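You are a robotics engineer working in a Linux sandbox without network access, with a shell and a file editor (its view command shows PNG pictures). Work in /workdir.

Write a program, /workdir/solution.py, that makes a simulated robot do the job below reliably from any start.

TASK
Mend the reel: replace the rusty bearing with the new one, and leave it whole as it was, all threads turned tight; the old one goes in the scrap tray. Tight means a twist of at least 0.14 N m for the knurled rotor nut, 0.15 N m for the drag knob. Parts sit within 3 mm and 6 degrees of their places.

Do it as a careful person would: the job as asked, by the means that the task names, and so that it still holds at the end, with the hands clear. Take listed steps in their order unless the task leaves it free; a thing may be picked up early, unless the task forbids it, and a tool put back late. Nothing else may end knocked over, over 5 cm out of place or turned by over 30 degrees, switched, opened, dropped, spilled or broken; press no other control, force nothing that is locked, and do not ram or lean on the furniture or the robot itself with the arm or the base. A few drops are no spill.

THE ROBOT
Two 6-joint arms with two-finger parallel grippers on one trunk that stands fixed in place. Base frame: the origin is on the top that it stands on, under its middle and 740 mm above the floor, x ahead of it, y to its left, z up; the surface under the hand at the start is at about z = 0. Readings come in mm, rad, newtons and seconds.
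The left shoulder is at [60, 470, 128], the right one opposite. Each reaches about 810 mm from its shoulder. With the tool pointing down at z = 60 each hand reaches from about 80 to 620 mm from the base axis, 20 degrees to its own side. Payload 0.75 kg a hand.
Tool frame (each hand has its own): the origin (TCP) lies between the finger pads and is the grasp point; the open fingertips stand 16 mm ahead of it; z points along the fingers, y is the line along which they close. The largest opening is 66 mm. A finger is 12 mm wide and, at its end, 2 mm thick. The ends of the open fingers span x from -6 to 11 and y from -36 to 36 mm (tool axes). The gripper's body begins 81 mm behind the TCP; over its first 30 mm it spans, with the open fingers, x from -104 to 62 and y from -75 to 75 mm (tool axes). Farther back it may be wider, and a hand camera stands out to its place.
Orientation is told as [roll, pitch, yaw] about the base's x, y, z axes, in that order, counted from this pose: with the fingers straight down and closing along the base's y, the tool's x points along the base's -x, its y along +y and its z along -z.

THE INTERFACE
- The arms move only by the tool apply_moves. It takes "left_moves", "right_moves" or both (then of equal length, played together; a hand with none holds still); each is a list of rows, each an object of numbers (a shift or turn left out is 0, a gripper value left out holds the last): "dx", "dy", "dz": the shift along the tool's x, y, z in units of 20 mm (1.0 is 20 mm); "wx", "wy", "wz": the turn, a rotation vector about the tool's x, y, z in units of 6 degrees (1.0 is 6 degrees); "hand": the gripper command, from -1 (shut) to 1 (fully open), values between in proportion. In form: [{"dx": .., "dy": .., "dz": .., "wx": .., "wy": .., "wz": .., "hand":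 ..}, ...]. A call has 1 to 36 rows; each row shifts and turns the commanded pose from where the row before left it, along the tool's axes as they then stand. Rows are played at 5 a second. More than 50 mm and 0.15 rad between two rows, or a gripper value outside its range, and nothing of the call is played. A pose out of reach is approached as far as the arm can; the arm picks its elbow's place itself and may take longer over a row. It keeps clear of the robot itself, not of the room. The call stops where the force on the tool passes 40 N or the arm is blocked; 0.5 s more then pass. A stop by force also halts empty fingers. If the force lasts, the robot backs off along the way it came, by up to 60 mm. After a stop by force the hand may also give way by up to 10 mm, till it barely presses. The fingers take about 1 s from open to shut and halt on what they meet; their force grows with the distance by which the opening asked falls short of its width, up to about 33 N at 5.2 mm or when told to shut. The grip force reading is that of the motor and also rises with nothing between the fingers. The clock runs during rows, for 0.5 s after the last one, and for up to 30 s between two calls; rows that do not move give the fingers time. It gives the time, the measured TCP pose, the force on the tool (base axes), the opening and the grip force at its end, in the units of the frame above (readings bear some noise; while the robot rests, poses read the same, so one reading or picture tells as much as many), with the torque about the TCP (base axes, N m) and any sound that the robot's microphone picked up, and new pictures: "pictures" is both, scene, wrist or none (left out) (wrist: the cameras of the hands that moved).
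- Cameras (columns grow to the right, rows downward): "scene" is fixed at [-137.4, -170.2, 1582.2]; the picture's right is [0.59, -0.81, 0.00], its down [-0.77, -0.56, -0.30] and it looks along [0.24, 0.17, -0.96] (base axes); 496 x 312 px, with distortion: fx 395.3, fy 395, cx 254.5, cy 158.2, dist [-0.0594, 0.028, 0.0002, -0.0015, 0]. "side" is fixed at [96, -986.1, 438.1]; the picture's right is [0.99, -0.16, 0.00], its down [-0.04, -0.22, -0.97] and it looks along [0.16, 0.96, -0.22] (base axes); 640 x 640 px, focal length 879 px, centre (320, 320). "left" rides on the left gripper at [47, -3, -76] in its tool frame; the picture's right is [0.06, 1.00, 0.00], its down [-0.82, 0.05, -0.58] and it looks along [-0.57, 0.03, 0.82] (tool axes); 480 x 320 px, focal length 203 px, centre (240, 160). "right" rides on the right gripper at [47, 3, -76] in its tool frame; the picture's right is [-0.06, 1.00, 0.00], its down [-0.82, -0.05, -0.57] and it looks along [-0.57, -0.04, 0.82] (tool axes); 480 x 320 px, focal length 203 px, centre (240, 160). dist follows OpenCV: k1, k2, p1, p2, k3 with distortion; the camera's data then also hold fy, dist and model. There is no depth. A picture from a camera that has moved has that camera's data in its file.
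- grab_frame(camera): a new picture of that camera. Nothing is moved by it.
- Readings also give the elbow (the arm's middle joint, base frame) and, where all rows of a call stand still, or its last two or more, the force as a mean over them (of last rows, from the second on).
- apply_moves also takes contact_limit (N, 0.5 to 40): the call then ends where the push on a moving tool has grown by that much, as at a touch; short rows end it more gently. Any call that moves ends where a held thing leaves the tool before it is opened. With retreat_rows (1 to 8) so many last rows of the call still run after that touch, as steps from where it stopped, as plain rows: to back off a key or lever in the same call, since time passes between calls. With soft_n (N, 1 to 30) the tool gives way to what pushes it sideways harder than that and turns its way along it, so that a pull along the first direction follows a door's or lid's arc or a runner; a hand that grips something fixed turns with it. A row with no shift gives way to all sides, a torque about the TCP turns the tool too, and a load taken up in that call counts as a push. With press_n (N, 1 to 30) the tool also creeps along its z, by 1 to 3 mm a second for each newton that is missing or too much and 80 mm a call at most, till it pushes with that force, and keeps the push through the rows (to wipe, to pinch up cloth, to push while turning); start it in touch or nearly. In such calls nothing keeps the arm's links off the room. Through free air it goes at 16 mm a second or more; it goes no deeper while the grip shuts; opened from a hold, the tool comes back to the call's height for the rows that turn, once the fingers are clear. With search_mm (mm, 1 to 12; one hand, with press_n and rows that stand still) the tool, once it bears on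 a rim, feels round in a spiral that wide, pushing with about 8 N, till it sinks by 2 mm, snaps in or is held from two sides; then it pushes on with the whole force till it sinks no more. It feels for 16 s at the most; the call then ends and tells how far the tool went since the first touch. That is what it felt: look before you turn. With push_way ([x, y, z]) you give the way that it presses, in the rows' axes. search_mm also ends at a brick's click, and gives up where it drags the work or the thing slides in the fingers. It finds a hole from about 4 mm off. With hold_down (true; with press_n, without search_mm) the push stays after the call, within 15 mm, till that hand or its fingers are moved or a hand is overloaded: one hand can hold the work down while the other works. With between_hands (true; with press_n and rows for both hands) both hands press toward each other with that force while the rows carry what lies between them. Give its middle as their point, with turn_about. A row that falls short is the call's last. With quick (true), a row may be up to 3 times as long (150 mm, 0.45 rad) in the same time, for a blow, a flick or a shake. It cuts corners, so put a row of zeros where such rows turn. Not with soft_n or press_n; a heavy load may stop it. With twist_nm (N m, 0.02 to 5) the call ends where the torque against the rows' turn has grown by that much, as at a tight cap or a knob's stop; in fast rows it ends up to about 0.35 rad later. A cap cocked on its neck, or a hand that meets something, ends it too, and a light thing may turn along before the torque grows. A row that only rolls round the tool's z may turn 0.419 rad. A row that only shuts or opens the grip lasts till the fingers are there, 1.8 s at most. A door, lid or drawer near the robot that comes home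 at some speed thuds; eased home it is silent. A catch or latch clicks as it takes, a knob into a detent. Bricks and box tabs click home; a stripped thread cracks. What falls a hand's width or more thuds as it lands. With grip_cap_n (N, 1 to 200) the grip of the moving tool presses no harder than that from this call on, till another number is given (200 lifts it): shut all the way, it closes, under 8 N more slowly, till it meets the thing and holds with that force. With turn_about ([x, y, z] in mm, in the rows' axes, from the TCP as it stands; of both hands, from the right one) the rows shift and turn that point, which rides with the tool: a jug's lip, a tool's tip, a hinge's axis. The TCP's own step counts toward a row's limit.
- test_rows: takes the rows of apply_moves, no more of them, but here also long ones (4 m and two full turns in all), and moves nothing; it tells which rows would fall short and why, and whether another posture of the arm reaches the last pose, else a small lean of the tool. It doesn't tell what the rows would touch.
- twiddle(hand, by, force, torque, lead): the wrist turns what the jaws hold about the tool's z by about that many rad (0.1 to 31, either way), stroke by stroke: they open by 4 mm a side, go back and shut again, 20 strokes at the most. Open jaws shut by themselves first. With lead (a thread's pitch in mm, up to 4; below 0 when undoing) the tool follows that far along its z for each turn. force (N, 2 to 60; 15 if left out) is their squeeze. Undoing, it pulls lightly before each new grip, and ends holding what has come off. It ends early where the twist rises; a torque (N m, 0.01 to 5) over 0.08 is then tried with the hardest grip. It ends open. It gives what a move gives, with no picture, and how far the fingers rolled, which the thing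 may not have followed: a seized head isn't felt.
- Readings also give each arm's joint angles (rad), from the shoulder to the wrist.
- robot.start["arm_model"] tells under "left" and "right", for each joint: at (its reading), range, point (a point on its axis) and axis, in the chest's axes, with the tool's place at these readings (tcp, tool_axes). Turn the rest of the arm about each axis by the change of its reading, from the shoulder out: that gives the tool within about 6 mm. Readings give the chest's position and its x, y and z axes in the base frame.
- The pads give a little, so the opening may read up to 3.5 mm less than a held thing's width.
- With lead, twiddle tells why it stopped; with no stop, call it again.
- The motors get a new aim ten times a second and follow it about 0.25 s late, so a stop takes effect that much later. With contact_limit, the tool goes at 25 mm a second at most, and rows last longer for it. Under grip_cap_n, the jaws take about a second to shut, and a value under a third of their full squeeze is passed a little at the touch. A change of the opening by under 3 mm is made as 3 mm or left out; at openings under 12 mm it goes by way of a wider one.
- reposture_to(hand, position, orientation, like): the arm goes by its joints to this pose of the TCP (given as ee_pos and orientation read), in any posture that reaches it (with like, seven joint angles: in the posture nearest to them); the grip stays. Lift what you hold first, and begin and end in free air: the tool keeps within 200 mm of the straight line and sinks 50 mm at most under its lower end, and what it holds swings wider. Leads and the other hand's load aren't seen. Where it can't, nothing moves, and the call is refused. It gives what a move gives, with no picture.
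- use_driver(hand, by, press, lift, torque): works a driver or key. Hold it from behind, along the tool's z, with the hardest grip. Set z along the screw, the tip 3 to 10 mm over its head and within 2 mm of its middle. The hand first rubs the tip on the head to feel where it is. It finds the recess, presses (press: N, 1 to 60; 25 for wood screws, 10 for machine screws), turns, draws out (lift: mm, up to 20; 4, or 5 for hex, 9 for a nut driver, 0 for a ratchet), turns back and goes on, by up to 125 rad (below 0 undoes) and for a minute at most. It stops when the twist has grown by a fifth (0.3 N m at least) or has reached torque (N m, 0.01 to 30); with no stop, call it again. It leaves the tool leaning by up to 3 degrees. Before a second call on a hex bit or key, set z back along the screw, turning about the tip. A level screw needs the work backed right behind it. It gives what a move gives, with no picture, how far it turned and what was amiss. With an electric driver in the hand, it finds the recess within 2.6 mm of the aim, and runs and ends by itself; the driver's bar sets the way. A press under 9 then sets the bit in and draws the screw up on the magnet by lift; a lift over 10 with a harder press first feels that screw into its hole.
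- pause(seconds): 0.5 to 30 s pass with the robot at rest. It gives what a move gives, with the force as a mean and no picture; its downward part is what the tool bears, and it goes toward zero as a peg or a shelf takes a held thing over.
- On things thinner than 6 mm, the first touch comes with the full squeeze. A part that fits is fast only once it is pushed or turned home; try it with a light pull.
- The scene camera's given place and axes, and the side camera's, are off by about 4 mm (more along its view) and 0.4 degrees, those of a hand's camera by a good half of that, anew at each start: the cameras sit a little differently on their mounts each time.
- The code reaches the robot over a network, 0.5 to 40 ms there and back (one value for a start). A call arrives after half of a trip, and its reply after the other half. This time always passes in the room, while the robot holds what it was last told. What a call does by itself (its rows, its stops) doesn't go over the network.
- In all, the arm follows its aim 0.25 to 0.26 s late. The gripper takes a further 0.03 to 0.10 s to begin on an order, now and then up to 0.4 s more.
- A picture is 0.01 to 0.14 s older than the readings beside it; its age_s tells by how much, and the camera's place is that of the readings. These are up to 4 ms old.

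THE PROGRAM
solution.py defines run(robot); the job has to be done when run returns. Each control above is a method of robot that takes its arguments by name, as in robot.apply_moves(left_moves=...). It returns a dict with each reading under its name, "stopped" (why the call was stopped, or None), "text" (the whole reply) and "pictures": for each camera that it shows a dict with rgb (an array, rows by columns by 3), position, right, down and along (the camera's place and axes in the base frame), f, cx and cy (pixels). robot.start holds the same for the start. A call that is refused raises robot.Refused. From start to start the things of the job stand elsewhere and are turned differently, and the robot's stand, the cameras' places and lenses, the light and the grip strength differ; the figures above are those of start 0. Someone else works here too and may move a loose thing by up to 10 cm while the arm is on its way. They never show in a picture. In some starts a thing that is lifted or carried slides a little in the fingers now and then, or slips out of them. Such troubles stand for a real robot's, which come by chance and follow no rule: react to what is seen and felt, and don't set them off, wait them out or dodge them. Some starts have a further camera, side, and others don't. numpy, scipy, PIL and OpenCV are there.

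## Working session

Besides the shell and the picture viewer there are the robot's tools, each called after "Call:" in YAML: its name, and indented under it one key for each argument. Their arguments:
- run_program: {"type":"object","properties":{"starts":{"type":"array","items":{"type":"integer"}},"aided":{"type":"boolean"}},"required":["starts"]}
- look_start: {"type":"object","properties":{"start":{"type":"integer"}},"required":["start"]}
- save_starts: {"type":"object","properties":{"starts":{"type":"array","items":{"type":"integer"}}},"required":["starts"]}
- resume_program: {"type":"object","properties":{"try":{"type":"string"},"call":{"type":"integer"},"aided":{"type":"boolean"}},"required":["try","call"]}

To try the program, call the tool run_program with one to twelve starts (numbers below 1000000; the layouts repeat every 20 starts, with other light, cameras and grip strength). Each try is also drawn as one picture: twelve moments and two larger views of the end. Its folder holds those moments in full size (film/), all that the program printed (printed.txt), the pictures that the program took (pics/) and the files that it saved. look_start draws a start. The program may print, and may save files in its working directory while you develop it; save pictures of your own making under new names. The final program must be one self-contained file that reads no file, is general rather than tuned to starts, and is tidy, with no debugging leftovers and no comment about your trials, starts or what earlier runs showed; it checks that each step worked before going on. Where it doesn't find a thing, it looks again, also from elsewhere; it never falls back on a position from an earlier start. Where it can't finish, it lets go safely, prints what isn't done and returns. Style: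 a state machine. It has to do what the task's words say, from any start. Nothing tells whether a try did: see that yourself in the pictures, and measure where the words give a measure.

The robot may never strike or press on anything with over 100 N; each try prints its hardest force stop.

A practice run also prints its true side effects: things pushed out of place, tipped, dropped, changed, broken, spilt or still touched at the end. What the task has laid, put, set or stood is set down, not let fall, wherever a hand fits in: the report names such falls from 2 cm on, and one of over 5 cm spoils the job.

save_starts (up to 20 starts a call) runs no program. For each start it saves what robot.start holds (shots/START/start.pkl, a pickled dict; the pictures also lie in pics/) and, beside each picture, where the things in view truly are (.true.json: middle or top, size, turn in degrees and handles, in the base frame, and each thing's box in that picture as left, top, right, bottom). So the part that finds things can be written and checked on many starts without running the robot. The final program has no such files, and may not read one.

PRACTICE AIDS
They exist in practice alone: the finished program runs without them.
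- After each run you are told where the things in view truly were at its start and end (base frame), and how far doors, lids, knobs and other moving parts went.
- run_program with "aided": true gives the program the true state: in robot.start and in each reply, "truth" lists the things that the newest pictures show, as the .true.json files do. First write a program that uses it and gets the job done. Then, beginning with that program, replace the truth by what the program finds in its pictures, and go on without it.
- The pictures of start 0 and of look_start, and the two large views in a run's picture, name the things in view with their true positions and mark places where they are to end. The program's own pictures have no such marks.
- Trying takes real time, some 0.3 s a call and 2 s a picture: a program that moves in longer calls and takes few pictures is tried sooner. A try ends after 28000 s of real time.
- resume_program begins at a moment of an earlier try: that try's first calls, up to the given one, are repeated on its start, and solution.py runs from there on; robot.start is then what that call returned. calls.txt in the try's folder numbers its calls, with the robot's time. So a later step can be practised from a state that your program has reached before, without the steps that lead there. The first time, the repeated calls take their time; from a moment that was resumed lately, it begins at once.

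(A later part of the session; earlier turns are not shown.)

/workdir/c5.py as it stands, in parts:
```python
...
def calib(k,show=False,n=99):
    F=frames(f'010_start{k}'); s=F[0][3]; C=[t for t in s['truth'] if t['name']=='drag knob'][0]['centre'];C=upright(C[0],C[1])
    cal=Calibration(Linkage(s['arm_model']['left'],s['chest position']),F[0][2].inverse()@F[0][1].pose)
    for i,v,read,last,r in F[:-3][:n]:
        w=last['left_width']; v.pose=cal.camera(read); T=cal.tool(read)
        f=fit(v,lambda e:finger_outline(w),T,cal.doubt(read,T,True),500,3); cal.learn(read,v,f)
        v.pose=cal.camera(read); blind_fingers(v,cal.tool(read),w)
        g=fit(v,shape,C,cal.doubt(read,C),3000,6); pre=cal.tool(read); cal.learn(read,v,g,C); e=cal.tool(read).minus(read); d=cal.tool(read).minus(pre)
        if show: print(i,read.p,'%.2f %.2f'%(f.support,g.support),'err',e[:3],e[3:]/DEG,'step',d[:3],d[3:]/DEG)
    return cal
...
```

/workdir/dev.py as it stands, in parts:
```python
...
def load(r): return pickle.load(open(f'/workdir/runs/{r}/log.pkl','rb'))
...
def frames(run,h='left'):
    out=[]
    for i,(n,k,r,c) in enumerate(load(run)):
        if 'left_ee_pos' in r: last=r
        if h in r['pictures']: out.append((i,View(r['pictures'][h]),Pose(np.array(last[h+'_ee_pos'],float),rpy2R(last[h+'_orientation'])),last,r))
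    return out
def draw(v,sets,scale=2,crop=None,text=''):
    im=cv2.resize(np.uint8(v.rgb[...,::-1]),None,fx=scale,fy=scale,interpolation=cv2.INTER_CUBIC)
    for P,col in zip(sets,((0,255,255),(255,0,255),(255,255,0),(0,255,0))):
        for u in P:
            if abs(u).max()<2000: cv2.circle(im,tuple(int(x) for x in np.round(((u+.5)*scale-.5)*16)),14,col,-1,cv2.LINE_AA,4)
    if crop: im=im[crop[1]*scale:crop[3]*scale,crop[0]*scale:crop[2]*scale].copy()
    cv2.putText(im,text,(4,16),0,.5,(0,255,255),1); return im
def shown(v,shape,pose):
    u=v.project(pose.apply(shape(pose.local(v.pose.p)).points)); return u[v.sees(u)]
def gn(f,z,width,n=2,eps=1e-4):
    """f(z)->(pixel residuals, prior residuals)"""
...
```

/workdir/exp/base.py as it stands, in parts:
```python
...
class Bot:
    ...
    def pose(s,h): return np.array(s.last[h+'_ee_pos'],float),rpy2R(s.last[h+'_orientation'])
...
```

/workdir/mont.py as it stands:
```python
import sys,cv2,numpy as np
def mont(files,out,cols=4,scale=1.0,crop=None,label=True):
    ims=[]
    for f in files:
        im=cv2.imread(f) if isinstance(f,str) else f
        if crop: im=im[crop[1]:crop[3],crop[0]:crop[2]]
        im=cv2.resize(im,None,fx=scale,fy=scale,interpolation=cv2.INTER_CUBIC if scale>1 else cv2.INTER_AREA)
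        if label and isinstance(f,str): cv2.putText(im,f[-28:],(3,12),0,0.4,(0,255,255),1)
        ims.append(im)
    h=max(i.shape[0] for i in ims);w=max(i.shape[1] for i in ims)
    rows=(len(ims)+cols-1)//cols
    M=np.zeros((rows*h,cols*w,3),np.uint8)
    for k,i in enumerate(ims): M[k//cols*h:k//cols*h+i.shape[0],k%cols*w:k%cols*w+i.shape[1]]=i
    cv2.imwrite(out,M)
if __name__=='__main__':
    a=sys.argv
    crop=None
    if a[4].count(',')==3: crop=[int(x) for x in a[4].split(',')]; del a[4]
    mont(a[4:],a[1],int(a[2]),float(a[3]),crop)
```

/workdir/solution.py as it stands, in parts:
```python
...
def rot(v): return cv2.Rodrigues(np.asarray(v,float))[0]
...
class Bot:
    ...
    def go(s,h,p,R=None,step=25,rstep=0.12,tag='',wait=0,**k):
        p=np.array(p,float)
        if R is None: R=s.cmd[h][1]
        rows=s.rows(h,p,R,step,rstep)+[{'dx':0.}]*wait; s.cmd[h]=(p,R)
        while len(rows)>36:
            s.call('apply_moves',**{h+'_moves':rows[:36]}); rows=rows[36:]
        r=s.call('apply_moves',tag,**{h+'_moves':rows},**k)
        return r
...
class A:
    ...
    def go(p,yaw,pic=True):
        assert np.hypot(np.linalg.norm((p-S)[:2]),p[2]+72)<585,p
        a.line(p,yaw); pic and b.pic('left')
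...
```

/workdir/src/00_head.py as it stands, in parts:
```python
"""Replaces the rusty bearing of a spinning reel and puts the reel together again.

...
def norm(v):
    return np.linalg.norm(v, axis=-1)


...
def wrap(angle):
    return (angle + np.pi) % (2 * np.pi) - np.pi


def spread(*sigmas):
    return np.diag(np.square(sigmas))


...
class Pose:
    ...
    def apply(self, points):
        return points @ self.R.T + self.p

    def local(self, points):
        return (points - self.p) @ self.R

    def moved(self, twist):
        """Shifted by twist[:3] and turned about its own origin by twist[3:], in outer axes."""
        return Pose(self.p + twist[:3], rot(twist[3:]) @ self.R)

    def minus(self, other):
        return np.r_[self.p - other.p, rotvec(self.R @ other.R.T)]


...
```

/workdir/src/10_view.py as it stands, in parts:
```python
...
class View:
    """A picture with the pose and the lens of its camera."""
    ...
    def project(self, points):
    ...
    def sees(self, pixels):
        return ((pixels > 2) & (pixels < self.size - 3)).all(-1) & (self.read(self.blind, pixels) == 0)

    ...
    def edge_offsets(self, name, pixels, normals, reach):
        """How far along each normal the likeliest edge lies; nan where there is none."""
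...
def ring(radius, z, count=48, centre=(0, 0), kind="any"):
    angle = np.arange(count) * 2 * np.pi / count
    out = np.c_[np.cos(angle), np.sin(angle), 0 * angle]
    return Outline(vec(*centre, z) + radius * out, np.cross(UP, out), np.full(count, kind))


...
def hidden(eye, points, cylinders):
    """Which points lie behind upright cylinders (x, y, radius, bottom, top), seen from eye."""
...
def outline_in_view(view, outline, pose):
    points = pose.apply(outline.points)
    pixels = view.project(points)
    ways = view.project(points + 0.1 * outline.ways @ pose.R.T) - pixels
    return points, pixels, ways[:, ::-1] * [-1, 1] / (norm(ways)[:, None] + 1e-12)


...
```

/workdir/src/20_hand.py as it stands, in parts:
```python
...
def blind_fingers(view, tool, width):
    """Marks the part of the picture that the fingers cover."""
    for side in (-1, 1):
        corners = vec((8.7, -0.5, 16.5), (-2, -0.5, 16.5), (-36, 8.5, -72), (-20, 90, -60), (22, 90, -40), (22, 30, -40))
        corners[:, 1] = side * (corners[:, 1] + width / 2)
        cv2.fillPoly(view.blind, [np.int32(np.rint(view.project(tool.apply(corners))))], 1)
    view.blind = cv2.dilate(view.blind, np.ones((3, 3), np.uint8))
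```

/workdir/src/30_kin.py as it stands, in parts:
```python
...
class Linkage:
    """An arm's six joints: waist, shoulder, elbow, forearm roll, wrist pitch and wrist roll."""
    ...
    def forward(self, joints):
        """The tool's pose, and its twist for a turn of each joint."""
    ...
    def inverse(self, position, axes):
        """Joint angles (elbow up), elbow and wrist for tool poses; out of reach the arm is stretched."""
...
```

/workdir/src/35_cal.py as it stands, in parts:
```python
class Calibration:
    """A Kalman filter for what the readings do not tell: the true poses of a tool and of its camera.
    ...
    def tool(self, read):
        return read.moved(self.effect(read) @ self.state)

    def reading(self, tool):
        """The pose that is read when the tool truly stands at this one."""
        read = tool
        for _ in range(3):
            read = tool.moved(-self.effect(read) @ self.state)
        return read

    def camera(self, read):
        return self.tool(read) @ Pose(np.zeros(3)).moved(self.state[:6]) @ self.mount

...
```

```bash
cd /workdir; cat > c6.py <<'E'
from c5 import *
cal=calib(0)
P={'drag knob':([(20,0),(20,13)],[(20,0,13)],28),
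'drag pack':([(16,0),(16,11),(3.7,12)],[(16,0,11)],12),
'loaded spool':([(29,0),(29,44),(3.2,46)],[(29,0,44)],46),
'rotor nut':([(11,0),(14,36),(6.5,36)],[(11,0,20),(14,20,36)],36),
'reel rotor':([(25,29),(6.5,29),(28,24),(24,0)],[(25,20,29),(27,10,24)],60),
'rusty bearing':([(14,0),(14,16),(6.5,16),(8.5,16),(12.5,16)],[(14,0,16)],16)}
U={'drag knob':[('007',70),('007',75),('007',78),('007',80)],'drag pack':[('007',i) for i in(83,85,87,99,106,109,111)],'loaded spool':[('007',i) for i in(114,116,118,131,137,140,142)],
'rotor nut':[('008',i) for i in(89,94,99,104)],'reel rotor':[('008',i) for i in(107,109,120,134,144,147,149)],'rusty bearing':[('008',152),('008',154),('009',15),('009',72),('009',77)]}
FR={(r,f[0]):f for r in('007','008','009') for f in frames(r+'_start0')}
ims=[]
for name,(rings,body,H) in P.items():
    def mk(z):
        o=None
        for r,h in np.reshape(z,(-1,2)): x=ring(r,h,48 if r>10 else 20); o=x if o is None else o+x
        return o
    occ=[(0,0,r-.3,a,b-.3) for r,a,b in body]
    def vis(o,eye): return ~hidden(eye,o.points,occ)
    z=np.ravel(rings).astype(float); D=[]
    for key in U[name]:
        i,v,read,last,r=FR[key]; T=[t for t in r['truth'] if t['name']==name or name=='rotor nut' and 'nut' in t['name']]
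        v.pose=cal.camera(read); blind_fingers(v,cal.tool(read),last['left_width'])
        if not T: print('no truth',key); continue
        t=T[0]; c=np.array(t['centre'])-[0,0,H/2]
        if name=='reel rotor': a=np.radians(t['yaw']); c=c-16*vec(np.cos(a),np.sin(a),0)
        D.append(dict(v=v,g=Pose(c),t=t,key=key,tool=cal.tool(read)))
    cov=spread(1,1,.6,.02,.02,1e-4)
    for d in D:
        o=mk(z); d['e']=fit(d['v'],lambda e:o[vis(o,e)],d['g'],cov,500,3).pose.minus(d['g'])
    for w in (4,3,2,2):
        o=mk(z); n0=len(z)
        for d in D:
            ps=d['g'].moved(d['e']); _,u,n=outline_in_view(d['v'],o,ps); off=d['v'].edge_offsets('any',u,n,w); d['M']=(u+n*off[:,None],n,d['v'].sees(u)&~np.isnan(off)&vis(o,ps.local(d['v'].pose.p)))
        def f(x):
            p=mk(x[:n0]).points
            return np.concatenate([((d['v'].project(d['g'].moved(e).apply(p))-d['M'][0])*d['M'][1]).sum(1)[d['M'][2]] for d,e in zip(D,x[n0:].reshape(-1,6))]),np.r_[(x[:n0]-np.ravel(rings))/1.5,(x[n0:].reshape(-1,6)/np.sqrt(np.diag(cov))).ravel()]*.7
        x,r,_=gn(f,np.r_[z,np.ravel([d['e'] for d in D])],w/5); z=x[:n0]
        for d,e in zip(D,x[n0:].reshape(-1,6)): d['e']=e
    print(name,z.reshape(-1,2).round(2).tolist(),np.median(abs(r)).round(2))
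    for d in D: print('   ',d['key'],d['t']['centre'],d['t']['tilt'],d['e'][:3],d['e'][3:5]/DEG,'in tool',d['tool'].local(d['g'].p+d['e'][:3]))
    for d in D[-3::2]: o=mk(z); ims.append(draw(d['v'],[shown(d['v'],lambda e:o[vis(o,e)],d['g'].moved(d['e']))],3,(160,30,320,200),name))
mont(ims,'v/a.jpg',4)
E
python c6.py
```

```text
drag knob [[19.55, 0.22], [18.36, 12.23]] 0.18
    ('007', 70) [301.0, 99.0, 262.0] 0 [-0.46  0.72 -0.06] [ 0.22 -0.38] in tool [-0.18  0.13 17.17]
    ('007', 75) [170.0, 257.0, 31.0] 1 [ 1.09  0.13 -0.26] [ 0.61 -0.68] in tool [-0.31  0.12 18.48]
    ('007', 78) [169.0, 259.0, 14.0] 0 [ 0.87 -0.49 -0.1 ] [ 0.95 -0.07] in tool [-0.27  0.14 18.85]
    ('007', 80) [169.0, 259.0, 14.0] 0 [ 0.62 -0.5   0.34] [ 0.07 -0.38] in tool [ 1.03 -0.07 69.67]
drag pack [[15.75, 0.43], [15.43, 11.43], [3.44, 11.49]] 0.16
    ('007', 83) [300.0, 100.0, 178.0] 0 [-0.09 -0.1  -0.34] [-0.69  0.1 ] in tool [-1.91 -0.96 69.01]
    ('007', 85) [300.0, 100.0, 178.0] 0 [0.19 0.3  0.11] [ 0.06 -0.95] in tool [ 0.41  1.16 68.1 ]
    ('007', 87) [300.0, 100.0, 178.0] 0 [ 0.61  0.09 -0.03] [-0.1  -0.16] in tool [ 1.81 -1.51 68.85]
    ('007', 99) [300.0, 99.0, 254.0] 0 [ 0.14  0.37 -0.47] [0.23 0.38] in tool [-0.03 -0.02 17.45]
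    ('007', 106) [150.0, 190.0, 21.0] 1 [ 0.76 -0.28  0.36] [0.91 0.36] in tool [-0.04  0.01 17.6 ]
    ('007', 109) [150.0, 189.0, 6.0] 0 [ 0.87 -0.18  0.17] [0.67 0.37] in tool [ 0.05 -0.28 17.52]
    ('007', 111) [150.0, 189.0, 6.0] 0 [ 0.94 -0.17  0.25] [0.73 0.37] in tool [ 0.36  1.09 68.42]
loaded spool [[28.64, 0.25], [28.8, 45.32], [3.43, 45.48]] 0.11
    ('007', 114) [300.0, 100.0, 149.0] 0 [ 1.17  0.13 -0.55] [ 0.08 -0.95] in tool [ -2.45   0.04 104.52]
    ('007', 116) [300.0, 100.0, 149.0] 0 [ 0.33  0.21 -0.05] [-0.11 -0.48] in tool [  1.27   2.2  103.89]
    ('007', 118) [300.0, 100.0, 149.0] 0 [ 0.35 -0.2   0.56] [ 0.03 -0.01] in tool [ -0.17  -4.27 103.37]
    ('007', 131) [301.0, 100.0, 244.0] 0 [-0.77  0.56 -0.08] [0.3  0.02] in tool [ 0.81  0.32 43.66]
    ('007', 137) [159.0, 111.0, 39.0] 1 [ 0.55 -0.41  0.22] [0.5  0.04] in tool [ 0.46  0.29 43.91]
    ('007', 140) [159.0, 111.0, 23.0] 0 [ 0.77 -0.36 -0.05] [-0.01  0.03] in tool [-0.08 -0.23 43.19]
    ('007', 142) [159.0, 111.0, 23.0] 0 [0.55 0.03 0.13] [0.16 0.19] in tool [-1.    0.88 94.66]
rotor nut [[10.83, -0.0], [13.11, 35.42], [6.16, 35.29]] 0.14
    ('008', 89) [299.0, 98.0, 243.0] 1 [ 0.27 -0.64 -0.53] [-0.74  0.55] in tool [ 0.63 -0.12 40.05]
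    ('008', 94) [300.0, 100.0, 243.0] 2 [-0.71  0.3  -0.29] [0.3  1.21] in tool [ 0.78 -0.11 39.8 ]
    ('008', 99) [203.0, 26.0, 43.0] 1 [ 0.01 -0.38  0.27] [-0.41  0.14] in tool [ 0.69 -0.13 39.92]
    ('008', 104) [205.0, 22.0, 18.0] 0 [ 0.67 -0.68  0.36] [-0.15 -0.13] in tool [-10.1    2.23  85.03]
reel rotor [[23.52, 29.26], [6.17, 29.23], [27.61, 23.85], [24.0, 0.0]] 0.21
    ('008', 107) [300.0, 84.0, 120.0] 0 [ 0.12  0.31 -0.16] [-0.01 -0.05] in tool [ -1.97   2.15 128.62]
    ('008', 109) [300.0, 84.0, 120.0] 0 [ 0.39  0.69 -0.07] [0.32 0.17] in tool [  1.42   3.14 128.09]
    ('008', 120) [300.0, 84.0, 120.0] 0 [-0.06 -0.17  0.17] [-0.1 -0.1] in tool [ 0.02  1.77 59.67]
    ('008', 134) [300.0, 82.0, 267.0] 0 [-0.65  0.03 -0.36] [-0.16  0.2 ] in tool [ 0.1  -0.09 27.28]
    ('008', 144) [290.0, 271.0, 43.0] 1 [ 0.39 -0.4   0.09] [-0.21 -0.91] in tool [ 0.13  0.05 27.18]
    ('008', 147) [291.0, 271.0, 30.0] 0 [ 0.76 -1.02  0.09] [-0.11 -0.34] in tool [ 0.81 -0.19 27.3 ]
    ('008', 149) [291.0, 270.0, 30.0] 0 [0.63 0.34 0.31] [-0.   -0.59] in tool [-2.39  1.16 76.93]
rusty bearing [[13.91, -0.98], [13.87, 14.35], [6.28, 14.91], [8.36, 15.08], [13.47, 15.02]] 0.17
    ('008', 152) [300.0, 100.0, 103.0] 0 [ 0.97 -0.29  0.37] [-0.03  0.15] in tool [ -3.    -0.45 124.02]
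    ('008', 154) [300.0, 100.0, 103.0] 0 [ 0.7  -0.5   0.83] [-1.13  0.1 ] in tool [  2.31   2.71 122.2 ]
    ('009', 15) [300.0, 100.0, 173.0] 0 [ 0.33 -0.63 -0.38] [-0.07 -0.1 ] in tool [ 1.61  0.24 22.92]
    ('009', 72) [299.0, 100.0, 250.0] 3 [ 0.4  -0.31 -0.84] [1.38 1.1 ] in tool [ 2.06  0.12 22.87]
    ('009', 77) [348.0, -35.0, 38.0] 7 [ 1.    0.38 -0.88] [5.47 1.87] in tool [ 2.87  0.25 22.27]
```

View /workdir/v/a.jpg

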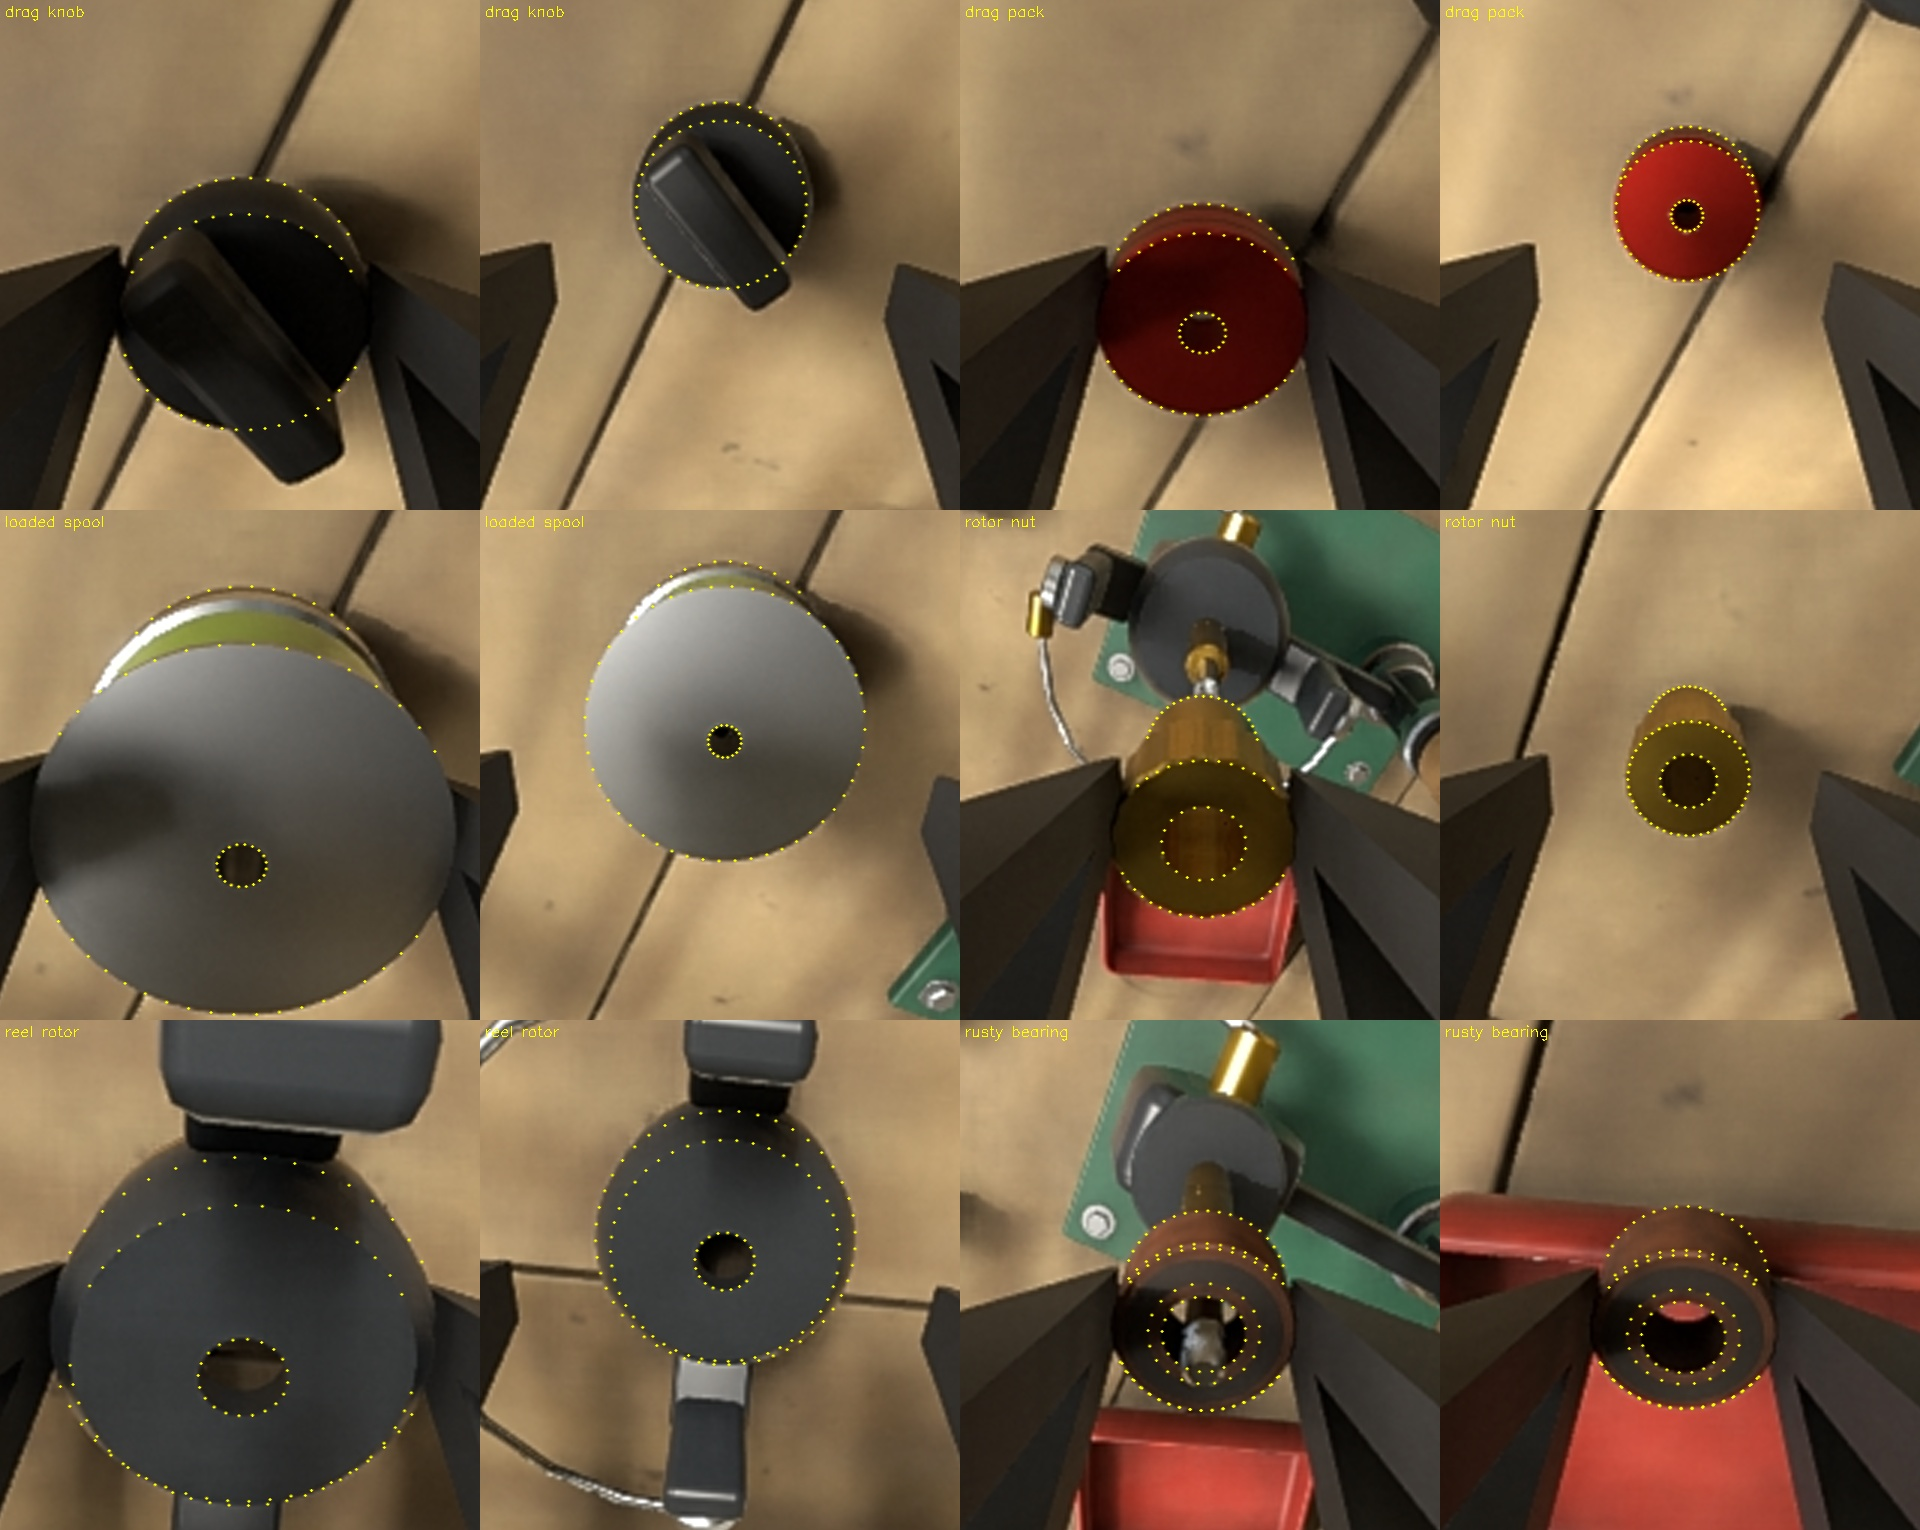

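```bash
cd /workdir
cat > src/40_arm.py <<'E'


# ---------------------------------------------------------------- moving an arm

def station_poses(stations):
    """Tool positions and axes for stations: rows of x, y, z, yaw and lean."""
    stations = np.asarray(stations, float)
    axes = Rotation.from_euler("ZY", stations[..., 3:] * [1, -1]).as_matrix() @ TOOL_DOWN
    return stations[..., :3], axes


def raised(station, by):
    return station + vec(0, 0, by, 0, 0)


def at_height(station, z):
    return raised(station, z - station[2])


class Play:
    """How far each joint's aim must lead it before it moves: sag plus or minus friction, learnt on the go."""

    def __init__(self):
        self.values = vec((0, 2.5), (-9, 16), (-1, 9), (0, 2), (1, 5), (0, 4)) / 1000
        self.drift = np.square(vec(0.5, 4, 2.5, 0.5, 1, 1) / 1000)[:, None, None] * np.diag([1, 0.4])
        self.noise = np.square(vec(0.7, 1.5, 1.5, 1.5, 3, 2) / 1000)
        self.cov = 2 * self.drift

    def lead(self, ways):
        return self.values[:, 0] + ways * self.values[:, 1]

    def forget(self, share):
        self.cov = self.cov + share * self.drift

    def learn(self, ways, leads):
        for j in np.flatnonzero(ways):
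            row = vec(1, ways[j])
            gain = self.cov[j] @ row / (row @ self.cov[j] @ row + self.noise[j])
            self.values[j] += gain * np.clip(leads[j] - row @ self.values[j], -0.015, 0.015)
            self.cov[j] -= np.outer(gain, row @ self.cov[j])


class Arm:
    """Moves one hand between stations, in true coordinates, making up for the joints' friction."""

    STILL = vec(0.7, 1.5, 1.5, 3, 3, 5) / 1000

    def __init__(self, robot, side, readings):
        self.robot, self.side, self.readings = robot, side, readings
        self.linkage = Linkage(readings["arm_model"][side], readings["chest position"])
        self.calibration = Calibration(self.linkage, self.read.inverse() @ View(readings["pictures"][side]).pose)
        self.play = Play()
        self.aim = self.read

    def value(self, name):
        return self.readings[f"{self.side}_{name}"]

    @property
    def read(self):
        turn = Rotation.from_euler("xyz", self.value("orientation")).as_matrix()
        return Pose(vec(*self.value("ee_pos")), turn @ TOOL_DOWN)

    @property
    def tool(self):
        return self.calibration.tool(self.read)

    @property
    def width(self):
        return self.value("width")

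    @property
    def station(self):
        tool, joints = self.tool, self.linkage.joints(self.read)
        rough = joints[0] - joints[5]
        yaw = rough + wrap(np.arctan2(-tool.R[0, 1], tool.R[1, 1]) - rough)
        return np.r_[tool.p, yaw, np.arctan2(tool.R[2, 0] * -1, -tool.R[2, 2])]

    def send(self, rows, **options):
        """Plays rows; tells why they were stopped, if they were."""
        for first in range(0, len(rows), 36):
            self.readings = self.robot.apply_moves(**{f"{self.side}_moves": rows[first:first + 36]}, **options)
            if self.readings["stopped"]:
                self.aim = self.read
                self.play.forget(3)
                return self.readings["stopped"]
        return None

    def rows_to(self, aim):
        twist = (self.aim.inverse() @ aim).minus(Pose(np.zeros(3)))
        count = int(max(norm(twist[:3]) / 48, norm(twist[3:]) / 0.145)) + 1
        self.aim = aim
        turn = twist[3:] / count
        return [dict(zip(("dx", "dy", "dz", "wx", "wy", "wz"),
                         np.r_[twist[:3] @ rot(turn * i) / count / 20, turn / (6 * DEG)].tolist()))
                for i in range(count)]

    def glide(self, *targets, step=30.0, free=True):
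        """Goes straight from station to station, easing in at the last; free: nothing is touched."""
        here, path = self.station, []
        start = here
        for target in targets:
            count = int(max(norm(target[:3] - here[:3]) / step, abs(target[3:] - here[3:]).max() / 0.11)) + 1
            shares = np.arange(1, count + 1.0)
            if target is targets[-1] and count > 1:
                shares = np.r_[shares[:-1], count - vec(0.5, 0.2, 0)]
            path += [here + (target - here) * share / count for share in shares]
            here = target
        passed = self.linkage.joints(self.read)
        aim, ways, rows = self.linkage.joints(self.aim), np.zeros(6), []
        for station in path:
            joints = self.linkage.joints(self.calibration.reading(Pose(*station_poses(station))))
            moves = abs(joints - passed) > self.STILL
            ways = np.where(moves, np.sign(joints - passed), ways)
            passed = np.where(moves, joints, passed)
            aim = np.where(ways != 0, joints + self.play.lead(ways), aim)
            rows += self.rows_to(self.linkage.forward(aim)[0])
        stop = self.send(rows)
        self.play.forget(norm(here[:3] - start[:3]) / 100)
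        if free and not stop:
            self.play.learn(ways, aim - self.linkage.joints(self.read))
        return stop

    def settle(self, target, within=0.5, step=30.0):
        """Goes to a station and corrects till the hand stands there."""
        for _ in range(5):
            stop = self.glide(target, step=step)
            miss = self.station - target
            if stop or norm(miss[:2]) < within and abs(miss[2]) < 2 * within:
                break
        return stop

    def roll(self, angle, step=0.4, **options):
        """Turns the hand about its own axis, anticlockwise from above."""
        count = int(abs(angle) / step) + 1
        self.aim = self.aim @ Pose(np.zeros(3), rot(-angle * UP))
        return self.send([{"wz": -angle / count / (6 * DEG)}] * count, **options)

    def grip(self, width, force=200):
        return self.send([{"hand": float(np.clip(width / 33 - 1, -1, 1))}], grip_cap_n=force)

    def look(self):
        """A picture from the hand's camera, with its true pose; the fingers are marked blind."""
        self.send([{"dz": 0.0}], pictures="wrist")
        view = View(self.readings["pictures"][self.side])
        view.pose = self.calibration.camera(self.read)
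        return view
E
cat > harness.py <<'E'


# ================================================================ development harness
import pickle as _pk, sys as _sys, types as _types, os as _os, time as _time
np.set_printoptions(precision=1, suppress=True, linewidth=200)
class _Log:
    def __init__(s, r, n=0):
        s.r = r; s.start = r.start; s.Refused = r.Refused; s.n = n; s.f = open('log.pk', 'wb'); s.put('start', {}, r.start); s.last = r.start
    def put(s, name, k, r):
        r = dict(r); r['pictures'] = {c: dict(p, rgb=cv2.imencode('.png', p['rgb'])[1]) for c, p in r.get('pictures', {}).items()}
        _pk.dump((s.n, name, k, r), s.f); s.f.flush()
    def __getattr__(s, name):
        def f(**k):
            r = getattr(s.r, name)(**k); s.n += 1; s.put(name, k, r); s.last = r
            extra = [l for l in r['text'].split('\n') if not l.startswith(('left', 'right', 'chest', 't:', 'taken'))]
            if r.get('stopped') or extra: print('  #%d STOP' % s.n, r.get('stopped'), extra)
            return r
        return f
E
cat > build.py <<'E'
import glob,sys
s=''.join(open(f).read() for f in sorted(glob.glob('/workdir/src/*.py')))
for a in sys.argv[1:]: s+=open(a).read() if a.endswith('.py') else '\n'+a+'\n'
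open('/workdir/solution.py','w').write(s); compile(s,'solution.py','exec'); print(len(s.split('\n')),'lines')
E
cat >> dev.py <<'E'
def calls(run):
    out=[]
    with open(f'/workdir/runs/{run}/log.pk','rb') as f:
        while True:
            try: out.append(pickle.load(f))
            except Exception: return out
def decoded(r):
    r=dict(r); r['pictures']={c:dict(p,rgb=cv2.imdecode(p['rgb'],1)) for c,p in r['pictures'].items()}; return r
E
cat > exp/f1.py <<'E'
def run(robot):
    robot=_Log(robot); a=Arm(robot,'left',robot.start); rec=[]
    g0=a.glide
    def gl(*t,**k):
        q0=a.linkage.joints(a.read); pl=a.play.learn; W=[np.zeros(6)]
        def ln(w,l): W[0]=w; pl(w,l)
        a.play.learn=ln; s=g0(*t,**k); a.play.learn=pl
        q=a.linkage.joints(a.read); rec.append(dict(t=t[-1],s=a.station,q=q,q0=q0,w=W[0],lag=a.linkage.joints(a.aim)-q,v=a.play.values.copy(),F=a.value('ft_force'))); return s
    a.glide=gl
    t=[t for t in robot.start['truth'] if t['name']=='drag knob'][0]['centre']
    rng=np.random.default_rng(1)
    for (x,y,z,zz) in ((t[0],t[1],262,240),(120,200,230,200),(120,200,60,30),(40,250,60,30),(-20,60+40,250,215)):
        h=a.station
        if norm(h[:2]-(x,y))>5: a.glide(at_height(h,max(h[2],260)),vec(x,y,260,-1,0))
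        for k in range(2):
            T=vec(x,y,z,-1,0); n=len(rec); a.settle(T,.4); print('settle',T[:3],[np.round(r['s'][:3]-T[:3],1).tolist() for r in rec[n:]])
            n=len(rec)
            for i in range(10): a.glide(at_height(T,a.station[2]-2.2))
            print('   dz',np.array([r['s'][2]-r['t'][2] for r in rec[n:]]),'xy',np.array([norm(r['s'][:2]-T[:2]) for r in rec[n:]]))
    a.look(); print(list(a.readings['pictures']))
    _pk.dump(rec,open('rec.pkl','wb'))
E
python build.py harness.py exp/f1.py
```

```text
613 lines
```

Call:
run_program:
  starts: [0,12]
  aided: true

```text
start 0: the program ran to its end; ended at 121 s after 148 calls; force stops 0; side effects: none; picture: runs/011_start0/film.png
truly, at the start (base frame, mm): new bearing middle [173.0, -117.0, 8.0], turned -44.0 degrees; reel rotor middle [300.0, 84.0, 120.0], turned -90.0 degrees; loaded spool middle [300.0, 100.0, 149.0], turned -90.0 degrees; drag pack middle [300.0, 100.0, 178.0], turned -90.0 degrees; drag knob middle [300.0, 100.0, 198.0], turned -90.0 degrees; scrap tray inside top [369.0, -74.0, 4.0], turned 19.0 degrees; scrap tray middle [369.0, -74.0, 15.0], turned 19.0 degrees
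truly, at the end (base frame, mm): new bearing middle [173.0, -117.0, 8.0], turned -44.0 degrees; reel rotor middle [300.0, 84.0, 120.0], turned -90.0 degrees; loaded spool middle [300.0, 100.0, 149.0], turned -90.0 degrees; drag pack middle [300.0, 100.0, 178.0], turned -90.0 degrees; drag knob middle [300.0, 100.0, 198.0], turned -90.0 degrees; scrap tray inside top [369.0, -74.0, 4.0], turned 19.0 degrees
settle [300. 100. 262.] [[0.4, 1.0, 0.0], [0.4, 0.3, 0.9], [0.3, -0.2, 0.9], [-0.1, 0.5, -0.4], [-0.5, 0.2, 0.6]]
   dz [ 0.7  0.2  0.7  1.9  0.6  1.6  0.1  0.6 -1.7  0.8] xy [0.3 0.5 1.1 0.6 0.1 0.2 0.5 0.5 0.4 0.8]
settle [300. 100. 262.] [[0.3, -0.2, -1.7], [0.3, -0.6, 0.1], [-0.1, 0.2, -1.9], [-0.2, -0.7, -1.8], [1.0, -1.2, -1.4]]
   dz [ 1.8  0.7 -2.3 -0.9  1.2  0.4 -1.6  0.3  2.   0.1] xy [0.4 1.1 0.1 0.3 0.8 0.6 1.2 1.2 0.5 0.7]
settle [120. 200. 230.] [[-0.1, 0.1, -0.1]]
   dz [ 1.  -0.5  0.  -0.1 -1.  -0.9  0.6  0.9  0.3 -0.3] xy [0.5 0.4 0.8 1.1 0.8 0.2 0.7 0.9 0.7 0.7]
settle [120. 200. 230.] [[0.9, 0.4, 2.0], [-0.3, -0.2, -0.4]]
   dz [-0.3 -0.1  1.1 -0.2 -0.2  0.2  0.9 -0.7 -1.2 -1.4] xy [0.6 1.3 0.  0.8 0.7 0.4 0.8 1.1 0.8 0.4]
settle [120. 200.  60.] [[0.3, -0.2, -0.9], [-0.4, -0.2, -0.3], [0.3, -0.3, 1.3], [1.0, 0.2, 1.4], [0.0, -0.6, 0.5]]
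   dz [ 0.7  0.2  0.4  0.7 -0.2  0.  -0.2  0.   0.4  0.1] xy [0.3 0.3 0.2 0.3 0.6 0.8 0.4 0.2 0.7 0.4]
settle [120. 200.  60.] [[0.6, -0.5, 1.0], [-0.3, 1.9, 1.1], [0.5, 0.7, 0.7], [0.6, -0.7, 0.4], [0.6, -0.6, 0.1]]
   dz [-0.2 -1.3  0.  -0.5 -0.2  0.8 -0.3  0.2  0.   0.7] xy [0.4 1.  0.9 0.8 0.8 0.8 0.7 1.3 1.4 1.2]
settle [ 40. 250.  60.] [[2.2, 0.5, -1.0], [2.0, -1.1, -1.9], [1.0, -1.1, 0.8], [0.4, -1.4, 1.3], [-0.1, -1.3, 1.3]]
   dz [-1.1 -0.4  0.3 -0.2  0.2  0.  -0.2  0.4 -0.3 -0.8] xy [0.4 0.4 0.5 0.2 0.1 0.2 0.5 0.3 0.5 0.1]
settle [ 40. 250.  60.] [[0.4, -0.3, -2.1], [0.2, -1.1, 0.6], [0.3, -1.4, 1.3], [0.2, 0.6, -0.5], [0.2, -0.6, 0.0]]
   dz [ 0.2 -0.1  0.1  0.8 -0.1  0.3  0.7 -0.1 -0.5  0.3] xy [0.7 0.6 0.4 0.4 0.3 0.4 0.5 0.2 0.3 0.3]
settle [-20. 100. 250.] [[0.2, -1.3, -1.3], [-0.5, -0.7, -4.3], [0.1, 1.1, -1.7], [-0.7, -3.4, -0.2], [0.6, 2.3, -2.0]]
   dz [-0.4 -1.2 -0.7 -1.4  1.2  1.7 -0.8 -0.4  0.8  0.8] xy [0.5 1.1 0.5 0.1 0.3 0.4 0.6 0.5 0.2 0.4]
settle [-20. 100. 250.] [[-1.1, 0.4, -1.4], [-1.5, -0.3, 0.4], [-0.8, 1.4, -0.5], [0.6, 1.2, -0.6], [0.3, 1.0, -0.5]]
   dz [-1.7 -2.2 -1.4  1.3 -0.8 -2.1  0.9  1.6  1.5  0.6] xy [0.1 0.4 0.7 1.  0.4 1.3 1.2 0.6 0.4 0.2]
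['left']

start 12: the program ran to its end; ended at 120 s after 149 calls; force stops 0; side effects: none; picture: runs/011_start12/film.png
truly, at the start (base frame, mm): new bearing middle [296.0, -81.0, 8.0], turned -92.0 degrees; reel rotor middle [250.0, 134.0, 120.0], turned -90.0 degrees; loaded spool middle [250.0, 150.0, 149.0], turned -90.0 degrees; drag pack middle [250.0, 150.0, 178.0], turned -90.0 degrees; drag knob middle [250.0, 150.0, 198.0], turned -90.0 degrees; scrap tray inside top [215.0, -202.0, 4.0], turned 48.0 degrees; scrap tray middle [215.0, -202.0, 15.0], turned 48.0 degrees
truly, at the end (base frame, mm): new bearing middle [296.0, -81.0, 8.0], turned -92.0 degrees; reel rotor middle [250.0, 134.0, 120.0], turned -90.0 degrees; loaded spool middle [250.0, 150.0, 149.0], turned -90.0 degrees; drag pack middle [250.0, 150.0, 178.0], turned -90.0 degrees; drag knob middle [250.0, 150.0, 198.0], turned -90.0 degrees; scrap tray inside top [215.0, -202.0, 4.0], turned 48.0 degrees; scrap tray middle [215.0, -202.0, 15.0], turned 48.0 degrees
settle [250. 150. 262.] [[0.1, 0.3, 1.9], [-0.2, -0.1, 1.9], [-0.1, -0.5, 0.2], [1.2, 0.0, -0.2], [0.8, 0.0, 0.3]]
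   dz [ 0.1  0.1  0.8  0.8  0.4  0.9  0.2  0.4 -0.1 -1. ] xy [0.6 0.5 0.1 0.5 0.6 0.  0.9 0.7 1.1 0.6]
settle [250. 150. 262.] [[-0.4, 0.7, -1.5], [-0.5, 0.3, -0.1], [-0.5, 0.1, 0.1], [-0.4, 0.0, 0.2], [-0.3, -0.1, 0.3]]
   dz [-1.6 -0.1  0.   0.   0.8  1.1  0.4  1.  -0.8 -0.9] xy [1.2 0.8 0.1 1.1 0.2 0.1 0.4 0.2 0.3 0.2]
settle [120. 200. 230.] [[-0.7, 0.9, 0.6], [0.9, -0.4, 0.5], [1.1, -0.7, 0.6], [1.1, -1.0, 0.3], [0.5, 0.9, -1.5]]
   dz [ 0.3  0.8 -1.6 -1.1  1.2 -0.5 -0.   0.4  1.4 -0.5] xy [0.1 0.5 1.1 0.8 1.2 0.2 1.4 0.6 0.1 0.4]
settle [120. 200. 230.] [[-0.4, 0.1, 0.5], [0.4, -0.2, 1.0], [0.0, 0.2, -0.7]]
   dz [ 0.4  0.4  0.9  0.6 -0.2 -0.9 -0.5 -1.5 -0.2 -0.3] xy [0.4 0.6 0.4 0.4 1.3 1.7 1.1 0.4 0.6 0.4]
settle [120. 200.  60.] [[0.9, 0.3, -0.2], [0.1, -1.8, -0.1], [0.0, -2.0, -0.1], [0.4, 0.1, 1.2], [-0.3, 0.9, -0.8]]
   dz [-1.5  0.2  0.4  0.4 -0.4  0.1 -0.3 -0.1  0.  -0.1] xy [0.4 0.6 0.6 0.4 0.2 0.3 0.3 0.4 0.5 0.3]
settle [120. 200.  60.] [[0.4, 1.1, 0.0], [0.5, -0.3, 2.2], [0.6, 0.6, -1.3], [1.0, 1.1, -1.6], [-0.1, -0.6, 0.8]]
   dz [-0.8 -0.5 -0.1  0.4  0.2 -0.3 -0.3 -0.2  0.8  0.4] xy [1.  0.6 0.8 0.4 0.2 0.2 0.3 0.1 0.1 0.6]
settle [ 40. 250.  60.] [[1.4, -1.3, -0.1], [1.5, 0.8, -1.1], [1.6, 0.5, -0.6], [1.2, -0.9, 0.4], [1.0, -0.9, 0.0]]
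   dz [ 0.3  0.1  0.  -0.2 -0.2 -0.1  0.  -0.1 -0.4  0.1] xy [1.  0.7 0.2 0.3 0.3 1.5 0.1 0.6 0.9 0.3]
settle [ 40. 250.  60.] [[-0.3, -0.2, -0.6]]
   dz [ 0.7 -1.6 -0.2 -0.3  0.4  0.   1.  -0.3  0.1  0.2] xy [0.6 1.  0.4 0.4 0.8 0.7 0.1 0.5 0.8 0.2]
settle [-20. 100. 250.] [[-3.0, 1.0, -2.7], [-0.4, 0.0, -1.2], [-0.3, -0.1, -0.8], [-0.5, -0.2, -0.3], [-0.5, -0.3, 0.1]]
   dz [ 1.   0.5 -0.3 -0.7 -0.7  0.2  0.1 -0.5  0.5 -0.2] xy [0.2 0.3 0.5 0.9 0.5 0.3 0.2 0.6 0.4 0.6]
settle [-20. 100. 250.] [[0.3, 0.0, -0.9], [0.0, -0.4, 0.7], [-0.1, -1.0, -0.2], [-0.1, -1.1, -0.1], [0.2, 1.0, -0.2]]
   dz [ 0.6  0.4  0.3 -0.4  0.8  1.1  1.2  0.9  0.5  0.7] xy [0.4 0.3 0.4 0.4 0.6 0.4 0.7 0.6 0.4 0.4]
['left']
```

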